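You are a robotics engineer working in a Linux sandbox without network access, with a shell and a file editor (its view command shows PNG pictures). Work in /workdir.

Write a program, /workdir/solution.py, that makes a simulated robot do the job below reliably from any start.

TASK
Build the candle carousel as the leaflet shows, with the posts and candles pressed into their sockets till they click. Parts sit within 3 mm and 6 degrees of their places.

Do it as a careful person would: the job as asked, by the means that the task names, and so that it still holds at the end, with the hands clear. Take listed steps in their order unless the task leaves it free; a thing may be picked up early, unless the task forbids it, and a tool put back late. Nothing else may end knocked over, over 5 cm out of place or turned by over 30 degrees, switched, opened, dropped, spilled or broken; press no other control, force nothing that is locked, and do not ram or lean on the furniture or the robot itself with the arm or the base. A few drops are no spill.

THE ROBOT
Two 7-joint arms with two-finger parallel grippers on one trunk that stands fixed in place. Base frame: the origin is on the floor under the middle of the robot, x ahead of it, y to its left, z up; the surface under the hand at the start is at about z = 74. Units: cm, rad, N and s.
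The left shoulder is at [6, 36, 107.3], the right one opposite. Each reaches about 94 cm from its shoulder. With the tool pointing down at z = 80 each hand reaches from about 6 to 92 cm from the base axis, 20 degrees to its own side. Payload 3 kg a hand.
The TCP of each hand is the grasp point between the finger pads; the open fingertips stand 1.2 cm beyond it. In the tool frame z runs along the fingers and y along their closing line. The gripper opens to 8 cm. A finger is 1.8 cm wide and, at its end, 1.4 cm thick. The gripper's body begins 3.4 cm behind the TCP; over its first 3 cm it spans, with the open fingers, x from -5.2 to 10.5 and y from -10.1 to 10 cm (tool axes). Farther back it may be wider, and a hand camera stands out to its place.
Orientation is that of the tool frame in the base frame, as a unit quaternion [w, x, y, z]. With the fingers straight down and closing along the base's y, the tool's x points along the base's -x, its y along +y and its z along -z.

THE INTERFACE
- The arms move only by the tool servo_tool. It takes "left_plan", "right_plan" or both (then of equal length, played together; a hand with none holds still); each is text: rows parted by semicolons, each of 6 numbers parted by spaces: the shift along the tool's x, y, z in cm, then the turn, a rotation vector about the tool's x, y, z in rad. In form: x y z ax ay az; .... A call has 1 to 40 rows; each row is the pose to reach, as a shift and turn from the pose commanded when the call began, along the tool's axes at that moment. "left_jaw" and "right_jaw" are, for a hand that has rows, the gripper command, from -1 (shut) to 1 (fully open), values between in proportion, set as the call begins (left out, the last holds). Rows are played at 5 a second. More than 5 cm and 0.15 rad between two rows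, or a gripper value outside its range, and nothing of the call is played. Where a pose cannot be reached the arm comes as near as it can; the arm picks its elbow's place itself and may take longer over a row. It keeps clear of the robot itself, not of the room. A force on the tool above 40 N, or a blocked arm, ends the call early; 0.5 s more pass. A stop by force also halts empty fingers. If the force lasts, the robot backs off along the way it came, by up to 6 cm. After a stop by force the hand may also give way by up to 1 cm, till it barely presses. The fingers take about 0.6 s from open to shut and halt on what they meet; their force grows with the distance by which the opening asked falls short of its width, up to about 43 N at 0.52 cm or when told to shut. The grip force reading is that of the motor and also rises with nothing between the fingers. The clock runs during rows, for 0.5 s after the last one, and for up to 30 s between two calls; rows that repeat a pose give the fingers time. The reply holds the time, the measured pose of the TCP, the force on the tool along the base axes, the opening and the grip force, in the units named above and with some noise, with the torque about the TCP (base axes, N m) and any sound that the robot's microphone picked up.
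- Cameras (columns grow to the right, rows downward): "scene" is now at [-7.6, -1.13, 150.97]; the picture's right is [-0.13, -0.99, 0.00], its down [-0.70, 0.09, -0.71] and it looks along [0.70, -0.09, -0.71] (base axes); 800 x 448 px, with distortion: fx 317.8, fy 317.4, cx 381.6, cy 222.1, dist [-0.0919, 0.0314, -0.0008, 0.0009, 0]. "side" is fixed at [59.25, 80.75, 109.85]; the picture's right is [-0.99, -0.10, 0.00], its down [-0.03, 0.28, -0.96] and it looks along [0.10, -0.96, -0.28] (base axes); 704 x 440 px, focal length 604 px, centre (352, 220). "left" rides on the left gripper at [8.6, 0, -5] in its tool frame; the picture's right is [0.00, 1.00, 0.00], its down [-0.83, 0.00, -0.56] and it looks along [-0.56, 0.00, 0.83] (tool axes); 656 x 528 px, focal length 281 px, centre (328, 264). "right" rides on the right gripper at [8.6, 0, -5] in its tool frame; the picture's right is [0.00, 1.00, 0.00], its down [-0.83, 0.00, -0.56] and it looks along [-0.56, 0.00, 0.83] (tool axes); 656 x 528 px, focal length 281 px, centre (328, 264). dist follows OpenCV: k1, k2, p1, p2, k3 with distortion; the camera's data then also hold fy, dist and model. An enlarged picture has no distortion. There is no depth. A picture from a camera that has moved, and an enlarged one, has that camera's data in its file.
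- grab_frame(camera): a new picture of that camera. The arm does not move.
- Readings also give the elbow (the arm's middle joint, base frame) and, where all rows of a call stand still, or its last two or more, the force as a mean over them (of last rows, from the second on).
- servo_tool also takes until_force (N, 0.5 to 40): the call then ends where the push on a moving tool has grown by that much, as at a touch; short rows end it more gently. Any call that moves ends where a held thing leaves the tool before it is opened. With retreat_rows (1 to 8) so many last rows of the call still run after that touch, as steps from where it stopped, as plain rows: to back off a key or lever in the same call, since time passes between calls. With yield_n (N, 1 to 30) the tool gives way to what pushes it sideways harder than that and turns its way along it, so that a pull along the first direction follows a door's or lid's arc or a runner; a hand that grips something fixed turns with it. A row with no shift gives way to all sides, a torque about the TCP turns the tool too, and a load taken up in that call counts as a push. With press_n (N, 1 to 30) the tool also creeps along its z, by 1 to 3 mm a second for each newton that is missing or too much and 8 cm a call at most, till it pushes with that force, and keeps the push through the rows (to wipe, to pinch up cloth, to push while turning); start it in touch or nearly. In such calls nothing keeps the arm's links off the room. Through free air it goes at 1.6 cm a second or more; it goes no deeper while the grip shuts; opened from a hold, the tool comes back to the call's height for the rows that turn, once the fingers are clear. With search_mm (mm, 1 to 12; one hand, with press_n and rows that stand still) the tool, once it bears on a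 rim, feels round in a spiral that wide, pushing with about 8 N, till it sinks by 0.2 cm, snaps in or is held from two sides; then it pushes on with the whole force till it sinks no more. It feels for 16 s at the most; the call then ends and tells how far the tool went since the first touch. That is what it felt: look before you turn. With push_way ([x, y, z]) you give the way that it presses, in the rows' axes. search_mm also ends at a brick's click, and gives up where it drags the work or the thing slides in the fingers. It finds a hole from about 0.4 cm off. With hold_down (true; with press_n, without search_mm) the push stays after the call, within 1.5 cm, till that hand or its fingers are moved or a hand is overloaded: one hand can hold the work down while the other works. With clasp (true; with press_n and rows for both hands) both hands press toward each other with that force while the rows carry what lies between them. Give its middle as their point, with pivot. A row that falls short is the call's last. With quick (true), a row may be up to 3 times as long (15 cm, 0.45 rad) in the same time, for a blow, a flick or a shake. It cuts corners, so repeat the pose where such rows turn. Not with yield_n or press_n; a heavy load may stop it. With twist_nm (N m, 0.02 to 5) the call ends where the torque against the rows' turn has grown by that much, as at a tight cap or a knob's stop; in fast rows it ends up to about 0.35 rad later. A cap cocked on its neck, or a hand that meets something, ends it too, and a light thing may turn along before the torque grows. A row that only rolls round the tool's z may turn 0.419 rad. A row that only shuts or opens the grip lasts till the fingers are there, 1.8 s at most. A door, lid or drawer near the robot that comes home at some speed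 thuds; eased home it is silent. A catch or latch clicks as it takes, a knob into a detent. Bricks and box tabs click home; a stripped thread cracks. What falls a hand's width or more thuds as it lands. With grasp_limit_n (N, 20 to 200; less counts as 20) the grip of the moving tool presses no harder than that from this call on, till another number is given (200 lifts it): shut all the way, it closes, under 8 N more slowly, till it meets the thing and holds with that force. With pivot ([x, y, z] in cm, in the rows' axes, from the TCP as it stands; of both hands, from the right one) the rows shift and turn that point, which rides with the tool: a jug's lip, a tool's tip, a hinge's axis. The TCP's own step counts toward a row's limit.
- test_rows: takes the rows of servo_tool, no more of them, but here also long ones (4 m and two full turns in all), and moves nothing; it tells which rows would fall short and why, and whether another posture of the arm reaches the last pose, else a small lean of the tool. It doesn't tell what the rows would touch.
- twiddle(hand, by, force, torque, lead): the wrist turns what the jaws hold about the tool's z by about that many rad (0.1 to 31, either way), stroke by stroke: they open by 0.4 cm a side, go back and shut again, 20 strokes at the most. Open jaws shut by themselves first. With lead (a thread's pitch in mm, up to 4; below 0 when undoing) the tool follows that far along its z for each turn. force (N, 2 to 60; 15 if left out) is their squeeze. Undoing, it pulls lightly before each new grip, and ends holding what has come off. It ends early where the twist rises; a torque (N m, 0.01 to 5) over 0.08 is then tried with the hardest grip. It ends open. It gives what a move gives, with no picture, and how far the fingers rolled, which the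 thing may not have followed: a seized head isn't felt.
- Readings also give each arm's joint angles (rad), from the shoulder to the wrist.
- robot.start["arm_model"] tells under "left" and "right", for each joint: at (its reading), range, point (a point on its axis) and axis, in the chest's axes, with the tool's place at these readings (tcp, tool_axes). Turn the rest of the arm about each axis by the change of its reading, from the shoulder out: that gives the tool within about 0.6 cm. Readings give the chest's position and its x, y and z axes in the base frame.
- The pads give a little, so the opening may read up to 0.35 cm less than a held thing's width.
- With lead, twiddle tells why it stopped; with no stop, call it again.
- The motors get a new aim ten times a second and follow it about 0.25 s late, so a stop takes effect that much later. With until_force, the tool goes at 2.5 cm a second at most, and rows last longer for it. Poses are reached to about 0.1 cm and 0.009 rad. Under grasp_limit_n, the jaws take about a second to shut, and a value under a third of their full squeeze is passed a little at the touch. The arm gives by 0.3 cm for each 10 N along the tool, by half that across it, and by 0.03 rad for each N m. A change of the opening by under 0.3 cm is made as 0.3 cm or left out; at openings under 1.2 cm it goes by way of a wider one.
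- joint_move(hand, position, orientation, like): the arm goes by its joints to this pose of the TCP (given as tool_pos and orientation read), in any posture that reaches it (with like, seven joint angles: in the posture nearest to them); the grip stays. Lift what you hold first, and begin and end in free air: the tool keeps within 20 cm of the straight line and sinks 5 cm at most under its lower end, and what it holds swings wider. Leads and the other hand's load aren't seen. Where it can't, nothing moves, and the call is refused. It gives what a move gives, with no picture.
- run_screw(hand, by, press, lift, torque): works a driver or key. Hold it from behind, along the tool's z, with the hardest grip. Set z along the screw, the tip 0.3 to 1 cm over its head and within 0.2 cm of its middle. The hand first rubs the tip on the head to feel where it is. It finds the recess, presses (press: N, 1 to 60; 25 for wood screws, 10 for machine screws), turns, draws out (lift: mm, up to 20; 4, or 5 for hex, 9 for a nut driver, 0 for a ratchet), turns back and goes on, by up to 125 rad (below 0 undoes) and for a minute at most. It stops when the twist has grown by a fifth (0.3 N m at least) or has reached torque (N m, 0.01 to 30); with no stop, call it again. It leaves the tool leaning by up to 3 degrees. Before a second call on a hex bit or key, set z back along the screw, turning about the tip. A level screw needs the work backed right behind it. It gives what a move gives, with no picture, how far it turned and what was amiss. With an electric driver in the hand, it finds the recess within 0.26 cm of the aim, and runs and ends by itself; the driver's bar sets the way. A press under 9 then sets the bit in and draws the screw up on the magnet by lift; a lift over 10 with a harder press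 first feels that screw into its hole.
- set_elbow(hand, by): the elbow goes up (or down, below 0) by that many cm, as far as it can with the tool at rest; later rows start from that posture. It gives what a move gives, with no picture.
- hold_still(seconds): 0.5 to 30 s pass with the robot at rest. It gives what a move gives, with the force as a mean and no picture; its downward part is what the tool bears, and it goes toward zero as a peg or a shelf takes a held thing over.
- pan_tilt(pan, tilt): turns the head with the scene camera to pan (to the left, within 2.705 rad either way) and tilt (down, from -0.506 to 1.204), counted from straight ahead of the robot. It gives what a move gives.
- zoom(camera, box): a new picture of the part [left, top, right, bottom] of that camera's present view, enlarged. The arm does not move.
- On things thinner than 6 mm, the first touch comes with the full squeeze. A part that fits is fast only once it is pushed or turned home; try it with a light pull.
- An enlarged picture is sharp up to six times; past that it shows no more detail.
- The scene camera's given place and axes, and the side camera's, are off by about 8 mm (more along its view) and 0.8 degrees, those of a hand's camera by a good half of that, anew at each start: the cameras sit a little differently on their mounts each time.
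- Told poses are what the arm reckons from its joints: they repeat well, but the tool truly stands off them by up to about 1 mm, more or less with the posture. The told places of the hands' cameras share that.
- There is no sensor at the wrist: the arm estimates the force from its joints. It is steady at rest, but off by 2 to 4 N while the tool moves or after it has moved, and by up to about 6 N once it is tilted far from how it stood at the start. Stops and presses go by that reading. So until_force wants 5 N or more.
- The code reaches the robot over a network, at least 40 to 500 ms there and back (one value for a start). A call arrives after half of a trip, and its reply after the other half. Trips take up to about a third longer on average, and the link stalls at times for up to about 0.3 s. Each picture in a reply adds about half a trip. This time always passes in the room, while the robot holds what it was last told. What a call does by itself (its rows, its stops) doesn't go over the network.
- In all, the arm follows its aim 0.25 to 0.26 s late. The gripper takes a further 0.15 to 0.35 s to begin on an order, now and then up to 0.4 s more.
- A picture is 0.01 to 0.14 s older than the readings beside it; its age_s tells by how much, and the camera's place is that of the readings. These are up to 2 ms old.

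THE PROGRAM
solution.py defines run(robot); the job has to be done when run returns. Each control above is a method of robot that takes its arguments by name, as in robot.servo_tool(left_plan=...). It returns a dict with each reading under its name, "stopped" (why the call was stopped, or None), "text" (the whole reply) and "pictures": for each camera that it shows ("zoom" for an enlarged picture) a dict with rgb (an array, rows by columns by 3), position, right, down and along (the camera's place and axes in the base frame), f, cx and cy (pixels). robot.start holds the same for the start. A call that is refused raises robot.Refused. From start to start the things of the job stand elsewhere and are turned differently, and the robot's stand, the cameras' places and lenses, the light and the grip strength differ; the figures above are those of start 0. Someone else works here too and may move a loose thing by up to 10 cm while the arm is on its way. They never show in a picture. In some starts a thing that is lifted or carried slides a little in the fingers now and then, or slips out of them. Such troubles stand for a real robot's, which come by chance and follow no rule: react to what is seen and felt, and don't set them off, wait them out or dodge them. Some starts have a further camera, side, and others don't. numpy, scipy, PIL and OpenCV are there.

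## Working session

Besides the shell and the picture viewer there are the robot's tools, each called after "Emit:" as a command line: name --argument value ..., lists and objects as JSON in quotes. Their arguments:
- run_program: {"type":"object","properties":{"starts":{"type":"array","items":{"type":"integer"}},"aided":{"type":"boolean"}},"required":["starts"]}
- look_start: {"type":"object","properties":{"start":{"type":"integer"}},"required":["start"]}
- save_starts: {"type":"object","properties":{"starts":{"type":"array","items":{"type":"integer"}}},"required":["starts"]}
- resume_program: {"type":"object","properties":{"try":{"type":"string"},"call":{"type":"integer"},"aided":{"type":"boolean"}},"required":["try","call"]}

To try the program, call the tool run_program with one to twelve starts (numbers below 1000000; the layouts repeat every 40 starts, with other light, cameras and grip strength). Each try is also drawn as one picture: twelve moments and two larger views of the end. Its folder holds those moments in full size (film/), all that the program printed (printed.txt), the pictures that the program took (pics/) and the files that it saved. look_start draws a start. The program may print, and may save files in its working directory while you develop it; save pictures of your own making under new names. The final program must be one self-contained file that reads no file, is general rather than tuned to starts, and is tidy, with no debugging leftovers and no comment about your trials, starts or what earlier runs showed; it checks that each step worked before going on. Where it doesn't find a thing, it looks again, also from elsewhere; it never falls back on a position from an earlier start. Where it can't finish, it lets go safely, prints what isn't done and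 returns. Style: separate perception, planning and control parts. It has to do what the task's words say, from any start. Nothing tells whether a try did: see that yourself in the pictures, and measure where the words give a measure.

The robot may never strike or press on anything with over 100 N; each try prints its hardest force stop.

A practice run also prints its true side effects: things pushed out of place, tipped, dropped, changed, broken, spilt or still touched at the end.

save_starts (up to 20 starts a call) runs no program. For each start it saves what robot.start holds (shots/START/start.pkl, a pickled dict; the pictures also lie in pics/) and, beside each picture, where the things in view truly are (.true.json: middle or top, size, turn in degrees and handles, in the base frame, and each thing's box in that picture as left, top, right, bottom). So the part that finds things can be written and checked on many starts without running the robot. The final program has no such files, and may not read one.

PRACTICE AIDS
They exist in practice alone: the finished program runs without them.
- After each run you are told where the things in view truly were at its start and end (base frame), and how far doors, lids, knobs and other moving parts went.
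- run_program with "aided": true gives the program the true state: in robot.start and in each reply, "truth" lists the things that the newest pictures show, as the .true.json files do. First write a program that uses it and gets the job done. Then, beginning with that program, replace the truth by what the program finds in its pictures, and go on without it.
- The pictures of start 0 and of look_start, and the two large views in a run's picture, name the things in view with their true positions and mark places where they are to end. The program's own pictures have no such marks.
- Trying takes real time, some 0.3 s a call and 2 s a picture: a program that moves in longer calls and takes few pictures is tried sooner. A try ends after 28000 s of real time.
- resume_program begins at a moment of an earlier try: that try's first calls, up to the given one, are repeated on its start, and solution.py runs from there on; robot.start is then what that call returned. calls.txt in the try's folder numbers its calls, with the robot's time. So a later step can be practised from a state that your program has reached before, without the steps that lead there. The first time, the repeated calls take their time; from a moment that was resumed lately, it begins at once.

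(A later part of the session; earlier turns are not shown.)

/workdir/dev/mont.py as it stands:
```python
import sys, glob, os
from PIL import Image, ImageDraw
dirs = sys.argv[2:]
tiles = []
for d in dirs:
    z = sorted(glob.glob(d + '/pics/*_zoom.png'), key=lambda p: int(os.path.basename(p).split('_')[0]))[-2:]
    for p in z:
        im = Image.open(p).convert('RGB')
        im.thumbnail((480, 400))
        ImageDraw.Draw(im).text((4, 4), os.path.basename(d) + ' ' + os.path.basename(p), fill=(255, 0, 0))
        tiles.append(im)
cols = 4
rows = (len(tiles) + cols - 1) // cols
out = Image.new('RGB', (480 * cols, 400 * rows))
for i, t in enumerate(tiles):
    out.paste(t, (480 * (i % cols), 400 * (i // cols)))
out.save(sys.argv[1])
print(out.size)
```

View /workdir/view/a.png

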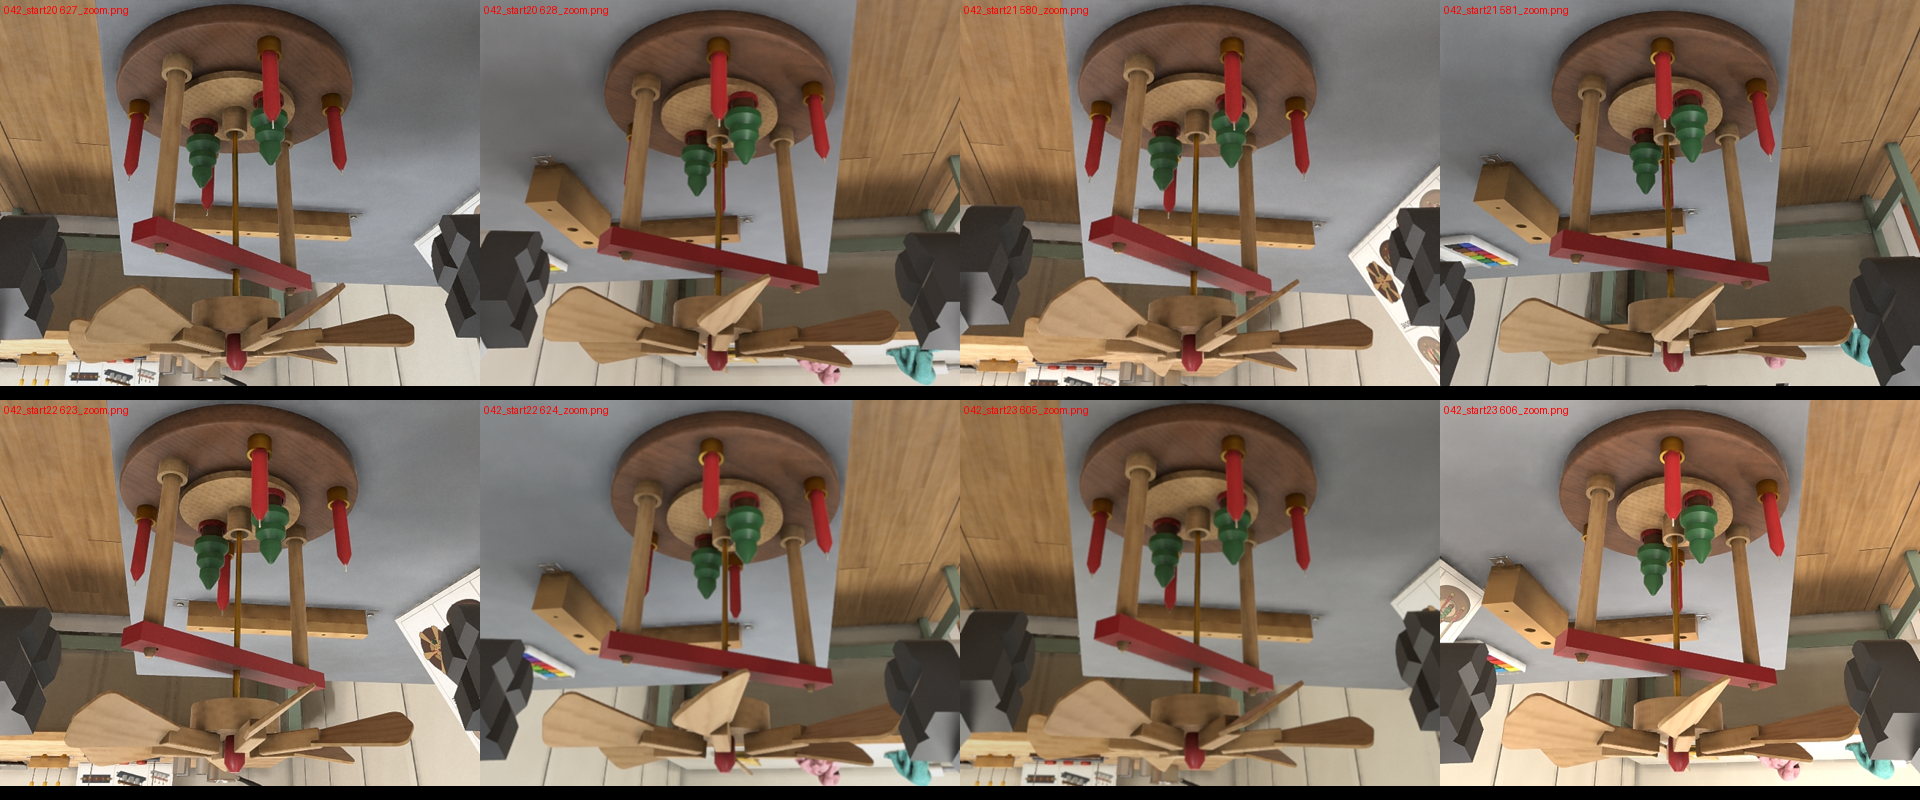

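View /workdir/view/b.png

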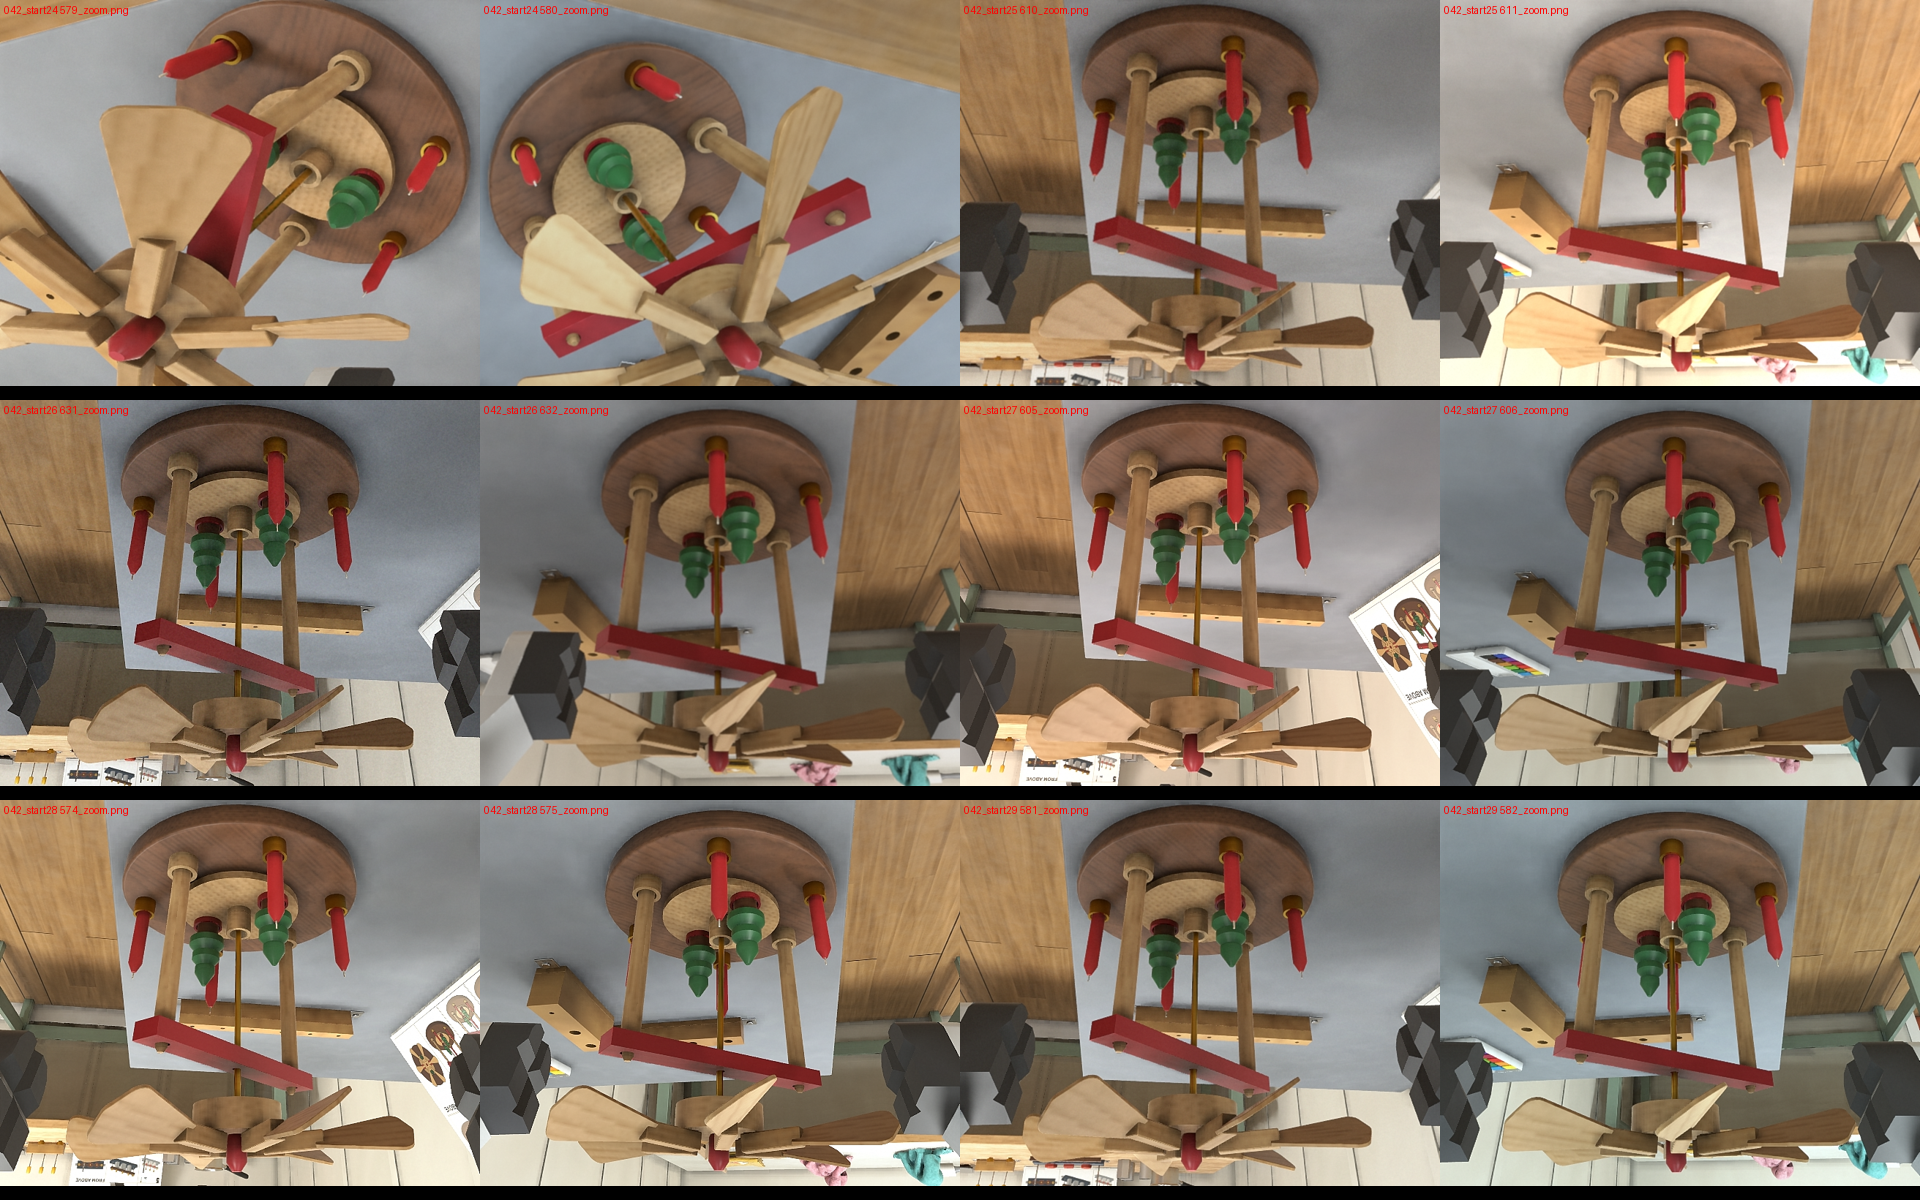

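Emit:
run_program --starts '[30,31,32,33,34,35,36,37,38,39]'

```text
start 30: the program ran to its end; ended at 890 s after 543 calls; force stops 0; side effects: none; picture: runs/043_start30/film.png
truly, at the start (base frame, cm): carousel base middle [75.6, -6.0, 75.8], turned -95.0 degrees; carousel turntable middle [65.9, 15.7, 75.5], turned -87.0 degrees; wooden fir tree middle [78.3, 25.1, 77.1], turned 56.0 degrees; wooden fir tree middle [81.9, 9.8, 77.1], turned 121.0 degrees; carousel crossbar middle [58.1, -7.2, 74.6], turned -99.0 degrees; fan spindle middle [89.1, 12.4, 84.3], turned -90.0 degrees; fan vane middle [64.0, -38.1, 77.7], turned -90.0 degrees; fan vane middle [68.4, -28.8, 77.7], turned 90.0 degrees; fan vane middle [72.8, -38.1, 77.7], turned -90.0 degrees; fan vane middle [77.2, -28.8, 77.7], turned 90.0 degrees; fan vane middle [81.6, -38.1, 77.7], turned -90.0 degrees; fan vane middle [86.0, -28.8, 77.7], turned 90.0 degrees; carousel post middle [89.0, 24.7, 82.4], turned 90.0 degrees; carousel post middle [89.0, 19.3, 82.4], turned 90.0 degrees; small taper candle middle [70.2, 32.0, 78.3], turned 90.0 degrees; small taper candle middle [75.7, 32.0, 78.3], turned 90.0 degrees
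truly, at the end (base frame, cm): carousel base middle [66.0, -2.3, 75.8], turned -43.0 degrees; carousel turntable middle [66.0, -2.3, 78.0], turned -44.0 degrees; wooden fir tree middle [63.5, -5.0, 80.3], turned -58.0 degrees; wooden fir tree middle [68.5, 0.3, 80.3], turned -16.0 degrees; carousel crossbar middle [66.1, -2.3, 90.1], turned -43.0 degrees; fan spindle middle [66.1, -2.3, 87.4], turned -103.0 degrees; fan vane middle [64.7, -9.0, 95.0], turned -103.0 degrees; fan vane middle [59.7, -4.3, 95.0], turned -163.0 degrees; fan vane middle [71.3, -6.9, 94.9], turned -43.0 degrees; fan vane middle [61.2, 2.3, 95.0], turned 137.0 degrees; fan vane middle [72.8, -0.3, 94.9], turned 17.0 degrees; fan vane middle [67.8, 4.3, 94.9], turned 77.0 degrees; carousel post middle [60.5, 2.9, 83.6], turned 78.0 degrees; carousel post middle [71.5, -7.5, 83.6], turned 92.0 degrees; small taper candle middle [57.4, -4.2, 79.5], turned 107.0 degrees; small taper candle middle [67.4, 6.4, 79.5], turned -13.0 degrees
the post has shifted in the fingers
The carousel is built.

start 31: the program ran to its end; ended at 831 s after 562 calls; force stops 0; side effects: none; picture: runs/043_start31/film.png
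truly, at the start (base frame, cm): carousel base middle [78.5, -6.9, 75.8], turned -92.0 degrees; carousel turntable middle [64.1, 16.0, 75.5], turned -73.0 degrees; wooden fir tree middle [71.4, 25.9, 77.1], turned 89.0 degrees; wooden fir tree middle [75.1, 12.6, 77.1], turned 126.0 degrees; carousel crossbar middle [63.0, -4.1, 74.6], turned -87.0 degrees; fan spindle middle [89.1, 12.4, 84.3], turned -90.0 degrees; fan vane middle [64.0, -38.1, 77.7], turned -90.0 degrees; fan vane middle [68.4, -28.8, 77.7], turned 90.0 degrees; fan vane middle [72.8, -38.1, 77.7], turned -90.0 degrees; fan vane middle [77.2, -28.8, 77.7], turned 90.0 degrees; fan vane middle [81.6, -38.1, 77.7], turned -90.0 degrees; fan vane middle [86.0, -28.8, 77.7], turned 90.0 degrees; carousel post middle [89.0, 24.7, 82.4], turned 90.0 degrees; carousel post middle [89.0, 19.3, 82.4], turned 90.0 degrees; small taper candle middle [70.2, 32.0, 78.3], turned 90.0 degrees; small taper candle middle [75.7, 32.0, 78.3], turned 90.0 degrees
truly, at the end (base frame, cm): carousel base middle [66.1, -2.4, 75.8], turned -43.0 degrees; carousel turntable middle [66.1, -2.3, 78.0], turned -43.0 degrees; wooden fir tree middle [68.7, 0.3, 80.3], turned 65.0 degrees; wooden fir tree middle [63.6, -5.0, 80.3], turned 35.0 degrees; carousel crossbar middle [66.2, -2.3, 90.1], turned -43.0 degrees; fan spindle middle [66.2, -2.3, 87.4], turned -103.0 degrees; fan vane middle [64.8, -9.0, 95.0], turned -103.0 degrees; fan vane middle [59.8, -4.3, 95.0], turned -163.0 degrees; fan vane middle [71.3, -7.0, 94.9], turned -43.0 degrees; fan vane middle [61.3, 2.3, 95.0], turned 137.0 degrees; fan vane middle [67.9, 4.3, 94.9], turned 77.0 degrees; fan vane middle [72.8, -0.4, 94.9], turned 17.0 degrees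; carousel post middle [71.7, -7.5, 83.6], turned 92.0 degrees; carousel post middle [60.5, 2.8, 83.6], turned 107.0 degrees; small taper candle middle [57.5, -4.3, 79.5], turned 107.0 degrees; small taper candle middle [67.4, 6.4, 79.5], turned -12.0 degrees
the turntable does not sit right
The carousel is built.

start 32: the program ran to its end; ended at 802 s after 527 calls; force stops 0; side effects: none; picture: runs/043_start32/film.png
truly, at the start (base frame, cm): carousel base middle [80.0, -8.4, 75.8], turned -88.0 degrees; carousel turntable middle [64.1, 18.8, 75.5], turned -60.0 degrees; wooden fir tree middle [79.6, 24.8, 77.1], turned 97.0 degrees; wooden fir tree middle [77.8, 12.1, 77.1], turned 80.0 degrees; carousel crossbar middle [61.3, -11.4, 74.6], turned -92.0 degrees; fan spindle middle [89.1, 12.4, 84.3], turned -90.0 degrees; fan vane middle [64.0, -38.1, 77.7], turned -90.0 degrees; fan vane middle [68.4, -28.9, 77.7], turned 90.0 degrees; fan vane middle [72.8, -38.1, 77.7], turned -90.0 degrees; fan vane middle [77.2, -28.9, 77.7], turned 90.0 degrees; fan vane middle [81.6, -38.1, 77.7], turned -90.0 degrees; fan vane middle [86.0, -28.9, 77.7], turned 90.0 degrees; carousel post middle [89.0, 24.7, 82.4], turned 90.0 degrees; carousel post middle [89.0, 19.3, 82.4], turned 90.0 degrees; small taper candle middle [70.2, 32.0, 78.3], turned 90.0 degrees; small taper candle middle [75.7, 32.0, 78.3], turned 90.0 degrees
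truly, at the end (base frame, cm): carousel base middle [65.8, -1.3, 75.8], turned -43.0 degrees; carousel turntable middle [65.8, -1.4, 78.0], turned -42.0 degrees; wooden fir tree middle [68.2, 1.4, 80.3], turned -33.0 degrees; wooden fir tree middle [63.3, -4.1, 80.3], turned -9.0 degrees; carousel crossbar middle [65.8, -1.3, 90.1], turned -43.0 degrees; fan spindle middle [65.8, -1.2, 87.4], turned -102.0 degrees; fan vane middle [64.4, -7.8, 95.0], turned -102.0 degrees; fan vane middle [59.4, -3.3, 95.0], turned -162.0 degrees; fan vane middle [70.9, -5.7, 95.0], turned -42.0 degrees; fan vane middle [60.8, 3.4, 94.9], turned 138.0 degrees; fan vane middle [72.4, 0.9, 94.9], turned 18.0 degrees; fan vane middle [67.3, 5.5, 94.9], turned 78.0 degrees; carousel post middle [60.3, 3.9, 83.6], turned 91.0 degrees; carousel post middle [71.4, -6.6, 83.6], turned 77.0 degrees; small taper candle middle [67.2, 7.4, 79.5], turned 32.0 degrees; small taper candle middle [57.2, -3.2, 79.5], turned 92.0 degrees
The carousel is built.

start 33: the program ran to its end; ended at 899 s after 547 calls; force stops 0; side effects: none; picture: runs/043_start33/film.png
truly, at the start (base frame, cm): carousel base middle [78.3, -7.9, 75.8], turned -81.0 degrees; carousel turntable middle [66.5, 15.3, 75.5], turned -103.0 degrees; wooden fir tree middle [77.4, 21.1, 77.1], turned 106.0 degrees; wooden fir tree middle [80.8, 13.6, 77.1], turned 55.0 degrees; carousel crossbar middle [56.7, -7.5, 74.6], turned -92.0 degrees; fan spindle middle [89.1, 12.4, 84.3], turned -90.0 degrees; fan vane middle [64.0, -38.1, 77.7], turned -90.0 degrees; fan vane middle [68.4, -28.8, 77.7], turned 90.0 degrees; fan vane middle [72.8, -38.1, 77.7], turned -90.0 degrees; fan vane middle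 [77.2, -28.8, 77.7], turned 90.0 degrees; fan vane middle [81.6, -38.1, 77.7], turned -90.0 degrees; fan vane middle [86.0, -28.8, 77.7], turned 90.0 degrees; carousel post middle [89.0, 24.7, 82.4], turned 90.0 degrees; carousel post middle [89.0, 19.3, 82.4], turned 90.0 degrees; small taper candle middle [70.2, 32.0, 78.3], turned 90.0 degrees; small taper candle middle [75.7, 32.0, 78.3], turned 90.0 degrees
truly, at the end (base frame, cm): carousel base middle [66.0, -3.3, 75.8], turned -43.0 degrees; carousel turntable middle [66.0, -3.4, 78.0], turned -44.0 degrees; wooden fir tree middle [63.4, -6.0, 80.3], turned -73.0 degrees; wooden fir tree middle [68.6, -0.7, 80.3], turned -55.0 degrees; carousel crossbar middle [66.0, -3.2, 90.1], turned -43.0 degrees; fan spindle middle [66.0, -3.2, 87.4], turned -106.0 degrees; fan vane middle [64.1, -9.7, 95.1], turned -106.0 degrees; fan vane middle [59.3, -4.8, 94.9], turned -166.0 degrees; fan vane middle [70.7, -8.0, 95.1], turned -46.0 degrees; fan vane middle [61.2, 1.8, 94.8], turned 134.0 degrees; fan vane middle [67.8, 3.5, 94.8], turned 74.0 degrees; fan vane middle [72.6, -1.4, 94.9], turned 14.0 degrees; carousel post middle [71.5, -8.5, 83.6], turned 77.0 degrees; carousel post middle [60.4, 1.9, 83.6], turned 92.0 degrees; small taper candle middle [67.3, 5.4, 79.5], turned 32.0 degrees; small taper candle middle [57.3, -5.2, 79.5], turned 92.0 degrees
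the tree is not where it was
The carousel is built.

start 34: the program ran to its end; ended at 980 s after 544 calls; force stops 0; side effects: none; picture: runs/043_start34/film.png
truly, at the start (base frame, cm): carousel base middle [79.8, -8.3, 75.8], turned -75.0 degrees; carousel turntable middle [64.4, 14.1, 75.5], turned -60.0 degrees; wooden fir tree middle [71.4, 26.8, 77.1], turned 91.0 degrees; wooden fir tree middle [78.0, 11.7, 77.1], turned 122.0 degrees; carousel crossbar middle [61.0, -15.0, 74.6], turned -72.0 degrees; fan spindle middle [89.1, 12.4, 84.3], turned -90.0 degrees; fan vane middle [64.0, -38.1, 77.7], turned -90.0 degrees; fan vane middle [68.4, -28.8, 77.7], turned 90.0 degrees; fan vane middle [72.8, -38.1, 77.7], turned -90.0 degrees; fan vane middle [77.2, -28.8, 77.7], turned 90.0 degrees; fan vane middle [81.6, -38.1, 77.7], turned -90.0 degrees; fan vane middle [86.0, -28.8, 77.7], turned 90.0 degrees; carousel post middle [89.0, 24.7, 82.4], turned 90.0 degrees; carousel post middle [89.0, 19.3, 82.4], turned 90.0 degrees; small taper candle middle [70.2, 32.0, 78.3], turned 90.0 degrees; small taper candle middle [75.7, 32.0, 78.3], turned 90.0 degrees
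truly, at the end (base frame, cm): carousel base middle [65.8, -4.4, 75.8], turned -43.0 degrees; carousel turntable middle [65.7, -4.4, 78.0], turned -43.0 degrees; wooden fir tree middle [63.2, -7.1, 80.3], turned -90.0 degrees; wooden fir tree middle [68.2, -1.8, 80.3], turned 30.0 degrees; carousel crossbar middle [65.8, -4.4, 90.1], turned 137.0 degrees; fan spindle middle [65.8, -4.4, 87.4], turned -103.0 degrees; fan vane middle [64.3, -10.9, 95.0], turned -103.0 degrees; fan vane middle [59.4, -6.3, 95.0], turned -163.0 degrees; fan vane middle [60.9, 0.4, 95.0], turned 137.0 degrees; fan vane middle [70.9, -9.0, 94.9], turned -43.0 degrees; fan vane middle [67.5, 2.3, 94.9], turned 77.0 degrees; fan vane middle [72.4, -2.4, 94.8], turned 17.0 degrees; carousel post middle [60.2, 0.8, 83.6], turned 92.0 degrees; carousel post middle [71.3, -9.6, 83.6], turned 77.0 degrees; small taper candle middle [67.1, 4.3, 79.5], turned 32.0 degrees; small taper candle middle [57.1, -6.4, 79.5], turned 92.0 degrees
the vane has shifted in the fingers
The carousel is built.

start 35: the program ran to its end; ended at 855 s after 540 calls; force stops 0; side effects: none; picture: runs/043_start35/film.png
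truly, at the start (base frame, cm): carousel base middle [80.5, -7.7, 75.8], turned -92.0 degrees; carousel turntable middle [68.9, 15.5, 75.5], turned -91.0 degrees; wooden fir tree middle [73.2, 25.1, 77.1], turned 99.0 degrees; wooden fir tree middle [80.4, 15.2, 77.1], turned 119.0 degrees; carousel crossbar middle [57.8, -14.0, 74.6], turned -91.0 degrees; fan spindle middle [89.1, 12.4, 84.3], turned -90.0 degrees; fan vane middle [64.0, -38.1, 77.7], turned -90.0 degrees; fan vane middle [68.4, -28.8, 77.7], turned 90.0 degrees; fan vane middle [72.8, -38.1, 77.7], turned -90.0 degrees; fan vane middle [77.2, -28.8, 77.7], turned 90.0 degrees; fan vane middle [81.6, -38.1, 77.7], turned -90.0 degrees; fan vane middle [86.0, -28.8, 77.7], turned 90.0 degrees; carousel post middle [89.0, 24.7, 82.4], turned 90.0 degrees; carousel post middle [89.0, 19.3, 82.4], turned 90.0 degrees; small taper candle middle [70.2, 32.0, 78.3], turned 90.0 degrees; small taper candle middle [75.7, 32.0, 78.3], turned 90.0 degrees
truly, at the end (base frame, cm): carousel base middle [65.8, -2.0, 75.8], turned -43.0 degrees; carousel turntable middle [65.9, -2.1, 78.0], turned -43.0 degrees; wooden fir tree middle [63.3, -4.7, 80.3], turned -92.0 degrees; wooden fir tree middle [68.4, 0.7, 80.3], turned 12.0 degrees; carousel crossbar middle [65.8, -2.0, 90.1], turned -43.0 degrees; fan spindle middle [65.8, -2.0, 87.4], turned -101.0 degrees; fan vane middle [64.5, -8.6, 95.0], turned -101.0 degrees; fan vane middle [59.3, -4.1, 94.9], turned -161.0 degrees; fan vane middle [70.9, -6.4, 95.0], turned -41.0 degrees; fan vane middle [60.6, 2.6, 94.8], turned 139.0 degrees; fan vane middle [67.1, 4.8, 94.9], turned 79.0 degrees; fan vane middle [72.2, 0.4, 95.0], turned 19.0 degrees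; carousel post middle [71.4, -7.2, 83.6], turned 77.0 degrees; carousel post middle [60.3, 3.1, 83.6], turned 93.0 degrees; small taper candle middle [67.2, 6.7, 79.5], turned 32.0 degrees; small taper candle middle [57.2, -4.0, 79.5], turned 92.0 degrees
The carousel is built.

start 36: the program ran to its end; ended at 902 s after 528 calls; force stops 0; side effects: none; picture: runs/043_start36/film.png
truly, at the start (base frame, cm): carousel base middle [79.2, -5.7, 75.8], turned -97.0 degrees; carousel turntable middle [66.8, 15.7, 75.5], turned -85.0 degrees; wooden fir tree middle [70.2, 26.3, 77.1], turned 76.0 degrees; wooden fir tree middle [78.1, 12.3, 77.1], turned 106.0 degrees; carousel crossbar middle [60.7, -5.5, 74.6], turned -80.0 degrees; fan spindle middle [89.1, 12.4, 84.3], turned -90.0 degrees; fan vane middle [64.0, -38.1, 77.7], turned -90.0 degrees; fan vane middle [68.4, -28.8, 77.7], turned 90.0 degrees; fan vane middle [72.8, -38.1, 77.7], turned -90.0 degrees; fan vane middle [77.2, -28.8, 77.7], turned 90.0 degrees; fan vane middle [81.6, -38.1, 77.7], turned -90.0 degrees; fan vane middle [86.0, -28.8, 77.7], turned 90.0 degrees; carousel post middle [89.0, 24.7, 82.4], turned 90.0 degrees; carousel post middle [89.0, 19.3, 82.4], turned 90.0 degrees; small taper candle middle [70.2, 32.0, 78.3], turned 90.0 degrees; small taper candle middle [75.7, 32.0, 78.3], turned 90.0 degrees
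truly, at the end (base frame, cm): carousel base middle [65.9, -2.0, 75.8], turned -42.0 degrees; carousel turntable middle [65.9, -2.0, 78.0], turned -41.0 degrees; wooden fir tree middle [63.5, -4.7, 80.3], turned -100.0 degrees; wooden fir tree middle [68.3, 0.8, 80.3], turned 4.0 degrees; carousel crossbar middle [66.0, -1.9, 90.1], turned -42.0 degrees; fan spindle middle [66.0, -1.9, 87.4], turned -103.0 degrees; fan vane middle [64.5, -8.5, 95.0], turned -104.0 degrees; fan vane middle [59.5, -3.8, 95.0], turned -163.0 degrees; fan vane middle [71.0, -6.5, 94.9], turned -43.0 degrees; fan vane middle [61.1, 2.9, 95.0], turned 137.0 degrees; fan vane middle [72.6, 0.1, 94.9], turned 17.0 degrees; fan vane middle [67.7, 4.8, 94.9], turned 77.0 degrees; carousel post middle [71.6, -7.1, 83.6], turned 78.0 degrees; carousel post middle [60.3, 3.2, 83.6], turned 93.0 degrees; small taper candle middle [67.2, 6.8, 79.5], turned 33.0 degrees; small taper candle middle [57.3, -4.0, 79.5], turned 92.0 degrees
The carousel is built.

start 37: the program ran to its end; ended at 887 s after 555 calls; force stops 0; side effects: none; picture: runs/043_start37/film.png
truly, at the start (base frame, cm): carousel base middle [80.1, -8.9, 75.8], turned -104.0 degrees; carousel turntable middle [68.0, 19.0, 75.5], turned -80.0 degrees; wooden fir tree middle [82.4, 24.8, 77.1], turned 71.0 degrees; wooden fir tree middle [78.2, 11.2, 77.1], turned 61.0 degrees; carousel crossbar middle [60.6, -7.6, 74.6], turned -114.0 degrees; fan spindle middle [89.1, 12.4, 84.3], turned -90.0 degrees; fan vane middle [64.0, -38.1, 77.7], turned -90.0 degrees; fan vane middle [68.4, -28.8, 77.7], turned 90.0 degrees; fan vane middle [72.8, -38.1, 77.7], turned -90.0 degrees; fan vane middle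 [77.2, -28.8, 77.7], turned 90.0 degrees; fan vane middle [81.6, -38.1, 77.7], turned -90.0 degrees; fan vane middle [86.0, -28.8, 77.7], turned 90.0 degrees; carousel post middle [89.0, 24.7, 82.4], turned 90.0 degrees; carousel post middle [89.0, 19.3, 82.4], turned 90.0 degrees; small taper candle middle [70.2, 32.0, 78.3], turned 90.0 degrees; small taper candle middle [75.7, 32.0, 78.3], turned 90.0 degrees
truly, at the end (base frame, cm): carousel base middle [65.9, -1.3, 75.8], turned -43.0 degrees; carousel turntable middle [66.0, -1.3, 78.0], turned -44.0 degrees; wooden fir tree middle [68.5, 1.3, 80.3], turned -29.0 degrees; wooden fir tree middle [63.4, -3.9, 80.3], turned -58.0 degrees; carousel crossbar middle [65.9, -1.3, 90.1], turned -43.0 degrees; fan spindle middle [65.9, -1.2, 87.4], turned -104.0 degrees; fan vane middle [64.2, -7.8, 95.0], turned -104.0 degrees; fan vane middle [59.3, -3.0, 94.9], turned -164.0 degrees; fan vane middle [70.8, -6.0, 95.0], turned -44.0 degrees; fan vane middle [61.0, 3.6, 94.9], turned 136.0 degrees; fan vane middle [72.5, 0.6, 95.0], turned 16.0 degrees; fan vane middle [67.6, 5.4, 94.9], turned 76.0 degrees; carousel post middle [60.4, 3.9, 83.6], turned 92.0 degrees; carousel post middle [71.4, -6.5, 83.6], turned 77.0 degrees; small taper candle middle [67.3, 7.4, 79.5], turned 17.0 degrees; small taper candle middle [57.3, -3.2, 79.5], turned 92.0 degrees
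The carousel is built.

start 38: the program ran to its end; ended at 997 s after 565 calls; force stops 0; side effects: none; picture: runs/043_start38/film.png
truly, at the start (base frame, cm): carousel base middle [76.9, -5.4, 75.8], turned -77.0 degrees; carousel turntable middle [65.9, 19.5, 75.5], turned -92.0 degrees; wooden fir tree middle [76.1, 25.2, 77.1], turned 76.0 degrees; wooden fir tree middle [75.9, 16.7, 77.1], turned 92.0 degrees; carousel crossbar middle [58.1, -9.9, 74.6], turned -86.0 degrees; fan spindle middle [89.1, 12.4, 84.3], turned -90.0 degrees; fan vane middle [64.0, -38.1, 77.7], turned -90.0 degrees; fan vane middle [68.4, -28.8, 77.7], turned 90.0 degrees; fan vane middle [72.8, -38.1, 77.7], turned -90.0 degrees; fan vane middle [77.2, -28.8, 77.7], turned 90.0 degrees; fan vane middle [81.6, -38.1, 77.7], turned -90.0 degrees; fan vane middle [86.0, -28.8, 77.7], turned 90.0 degrees; carousel post middle [89.0, 24.7, 82.4], turned 90.0 degrees; carousel post middle [89.0, 19.3, 82.4], turned 90.0 degrees; small taper candle middle [70.2, 32.0, 78.3], turned 90.0 degrees; small taper candle middle [75.7, 32.0, 78.3], turned 90.0 degrees
truly, at the end (base frame, cm): carousel base middle [65.2, -2.1, 75.8], turned -35.0 degrees; carousel turntable middle [65.2, -2.1, 78.0], turned -36.0 degrees; wooden fir tree middle [67.4, 0.9, 80.3], turned -99.0 degrees; wooden fir tree middle [63.1, -5.1, 80.3], turned 9.0 degrees; carousel crossbar middle [65.3, -2.1, 90.1], turned 145.0 degrees; fan spindle middle [65.4, -2.1, 87.4], turned -93.0 degrees; fan vane middle [65.1, -8.9, 95.0], turned -93.0 degrees; fan vane middle [59.4, -5.2, 95.0], turned -153.0 degrees; fan vane middle [59.7, 1.6, 95.0], turned 147.0 degrees; fan vane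 middle [71.2, -5.8, 94.9], turned -33.0 degrees; fan vane middle [65.8, 4.7, 94.9], turned 87.0 degrees; fan vane middle [71.6, 1.0, 94.8], turned 27.0 degrees; carousel post middle [71.5, -6.5, 83.6], turned 85.0 degrees; carousel post middle [59.0, 2.2, 83.6], turned 100.0 degrees; small taper candle middle [65.3, 6.7, 79.5], turned 40.0 degrees; small taper candle middle [57.0, -5.2, 79.5], turned 100.0 degrees
The carousel is built.

start 39: the program ran to its end; ended at 835 s after 532 calls; force stops 0; side effects: none; picture: runs/043_start39/film.png
truly, at the start (base frame, cm): carousel base middle [76.4, -5.7, 75.8], turned -92.0 degrees; carousel turntable middle [65.9, 16.5, 75.5], turned -70.0 degrees; wooden fir tree middle [82.2, 21.1, 77.1], turned 56.0 degrees; wooden fir tree middle [78.6, 10.8, 77.1], turned 113.0 degrees; carousel crossbar middle [60.1, -15.1, 74.6], turned -94.0 degrees; fan spindle middle [89.1, 12.4, 84.3], turned -90.0 degrees; fan vane middle [64.0, -38.1, 77.7], turned -90.0 degrees; fan vane middle [68.4, -28.8, 77.7], turned 90.0 degrees; fan vane middle [72.8, -38.1, 77.7], turned -90.0 degrees; fan vane middle [77.2, -28.8, 77.7], turned 90.0 degrees; fan vane middle [81.6, -38.1, 77.7], turned -90.0 degrees; fan vane middle [86.0, -28.8, 77.7], turned 90.0 degrees; carousel post middle [89.0, 24.7, 82.4], turned 90.0 degrees; carousel post middle [89.0, 19.3, 82.4], turned 90.0 degrees; small taper candle middle [70.2, 32.0, 78.3], turned 90.0 degrees; small taper candle middle [75.7, 32.0, 78.3], turned 90.0 degrees
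truly, at the end (base frame, cm): carousel base middle [65.8, -1.3, 75.8], turned -42.0 degrees; carousel turntable middle [65.8, -1.3, 78.0], turned -42.0 degrees; wooden fir tree middle [68.3, 1.5, 80.3], turned -32.0 degrees; wooden fir tree middle [63.3, -4.0, 80.3], turned -1.0 degrees; carousel crossbar middle [65.8, -1.2, 90.1], turned -42.0 degrees; fan spindle middle [65.8, -1.2, 87.4], turned -103.0 degrees; fan vane middle [64.2, -7.9, 94.9], turned -103.0 degrees; fan vane middle [59.2, -3.2, 94.9], turned -163.0 degrees; fan vane middle [70.7, -5.9, 95.0], turned -43.0 degrees; fan vane middle [60.7, 3.4, 94.9], turned 137.0 degrees; fan vane middle [67.2, 5.4, 95.0], turned 77.0 degrees; fan vane middle [72.2, 0.8, 95.0], turned 17.0 degrees; carousel post middle [71.4, -6.4, 83.6], turned 77.0 degrees; carousel post middle [60.1, 3.9, 83.6], turned 93.0 degrees; small taper candle middle [67.0, 7.5, 79.5], turned 33.0 degrees; small taper candle middle [57.1, -3.3, 79.5], turned 93.0 degrees
The carousel is built.
```

```bash
cd /workdir; python3 dev/mont.py view/a.png runs/043_start3[0-3]; python3 dev/mont.py view/b.png runs/043_start3[4-9]; head -5 runs/043_start30/calls.txt | cut -c1-300; for d in runs/042_start2? runs/043_start3?; do echo $d $(grep -ci -E 'click|snap' $d/calls.txt) $(grep -ci thud $d/calls.txt) "$(tr '\n' '|' < $d/printed.txt)"; done; grep -n -i -E 'click|snap' solution.py
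```

```text
(1920, 800)
(1920, 1200)
1 2.4 s servo_tool
2 5.1 s servo_tool
3 7.6 s servo_tool
4 7.8 s grab_frame
5 8.1 s grab_frame
runs/042_start20 0 0 the crossbar slipped out of the fingers|the spindle slipped out of the fingers|The carousel is built.|
runs/042_start21 0 0 The carousel is built.|
runs/042_start22 0 0 The carousel is built.|
runs/042_start23 0 0 the spindle slipped out of the fingers|The carousel is built.|
runs/042_start24 0 0 The carousel is built.|
runs/042_start25 0 0 The carousel is built.|
runs/042_start26 0 0 the turntable is not where it was|the tree slipped out of the fingers|the vane has shifted in the fingers|The carousel is built.|
runs/042_start27 0 0 The carousel is built.|
runs/042_start28 0 0 The carousel is built.|
runs/042_start29 0 0 The carousel is built.|
runs/043_start30 0 0 the post has shifted in the fingers|The carousel is built.|
runs/043_start31 0 0 the turntable does not sit right|The carousel is built.|
runs/043_start32 0 0 The carousel is built.|
runs/043_start33 0 0 the tree is not where it was|The carousel is built.|
runs/043_start34 0 0 the vane has shifted in the fingers|The carousel is built.|
runs/043_start35 0 0 The carousel is built.|
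runs/043_start36 0 0 The carousel is built.|
runs/043_start37 0 0 The carousel is built.|
runs/043_start38 0 0 The carousel is built.|
runs/043_start39 0 0 The carousel is built.|
421:    clicks: whether it has to be pressed home
425:                 window=3.0, flats=False, clicks=False, stands=True, droop=0.0, relays=()):
428:        self.entry, self.window, self.flats, self.clicks = entry, window, flats, clicks
430:        self.proud = 0.45 if clicks else 0.25    # how high it may stand under a light push
466:            entry=1.35, clicks=True)
469:              entry=1.35, clicks=True)
926:        self.pressed, self.clicked = False, False
1235:                    and part.clicked == part.kind.clicks):
1946:        self.clicks = 0    # how often something was heard to snap home
1956:        self.clicks += any("snap" in sound or "click" in sound for sound in sounds)
2345:        if part.clicked and not sits:
2347:        if not (part.clicked if kind.clicks else sits):
2360:            if part.seat and not part.clicked and not world.shows(views, part):
2573:        """Lowers the part into its seat, presses it till it clicks if it has to, and lets go."""
2574:        part, kind, down, clicks = hand.load, hand.load.kind, -seat.at[:3, 2], hand.link.clicks
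2578:            for force in (26, 34) if kind.clicks else ():
2579:                if hand.link.clicks == clicks:
2581:        elif not kind.clicks or hand.link.clicks == clicks:
2585:        part.clicked = kind.clicks and (hand.link.clicks > clicks or part.pressed)
2602:        elif not well_placed(world.of_kind(BASE)[0]) and not any(p.clicked for p in world.parts):
```

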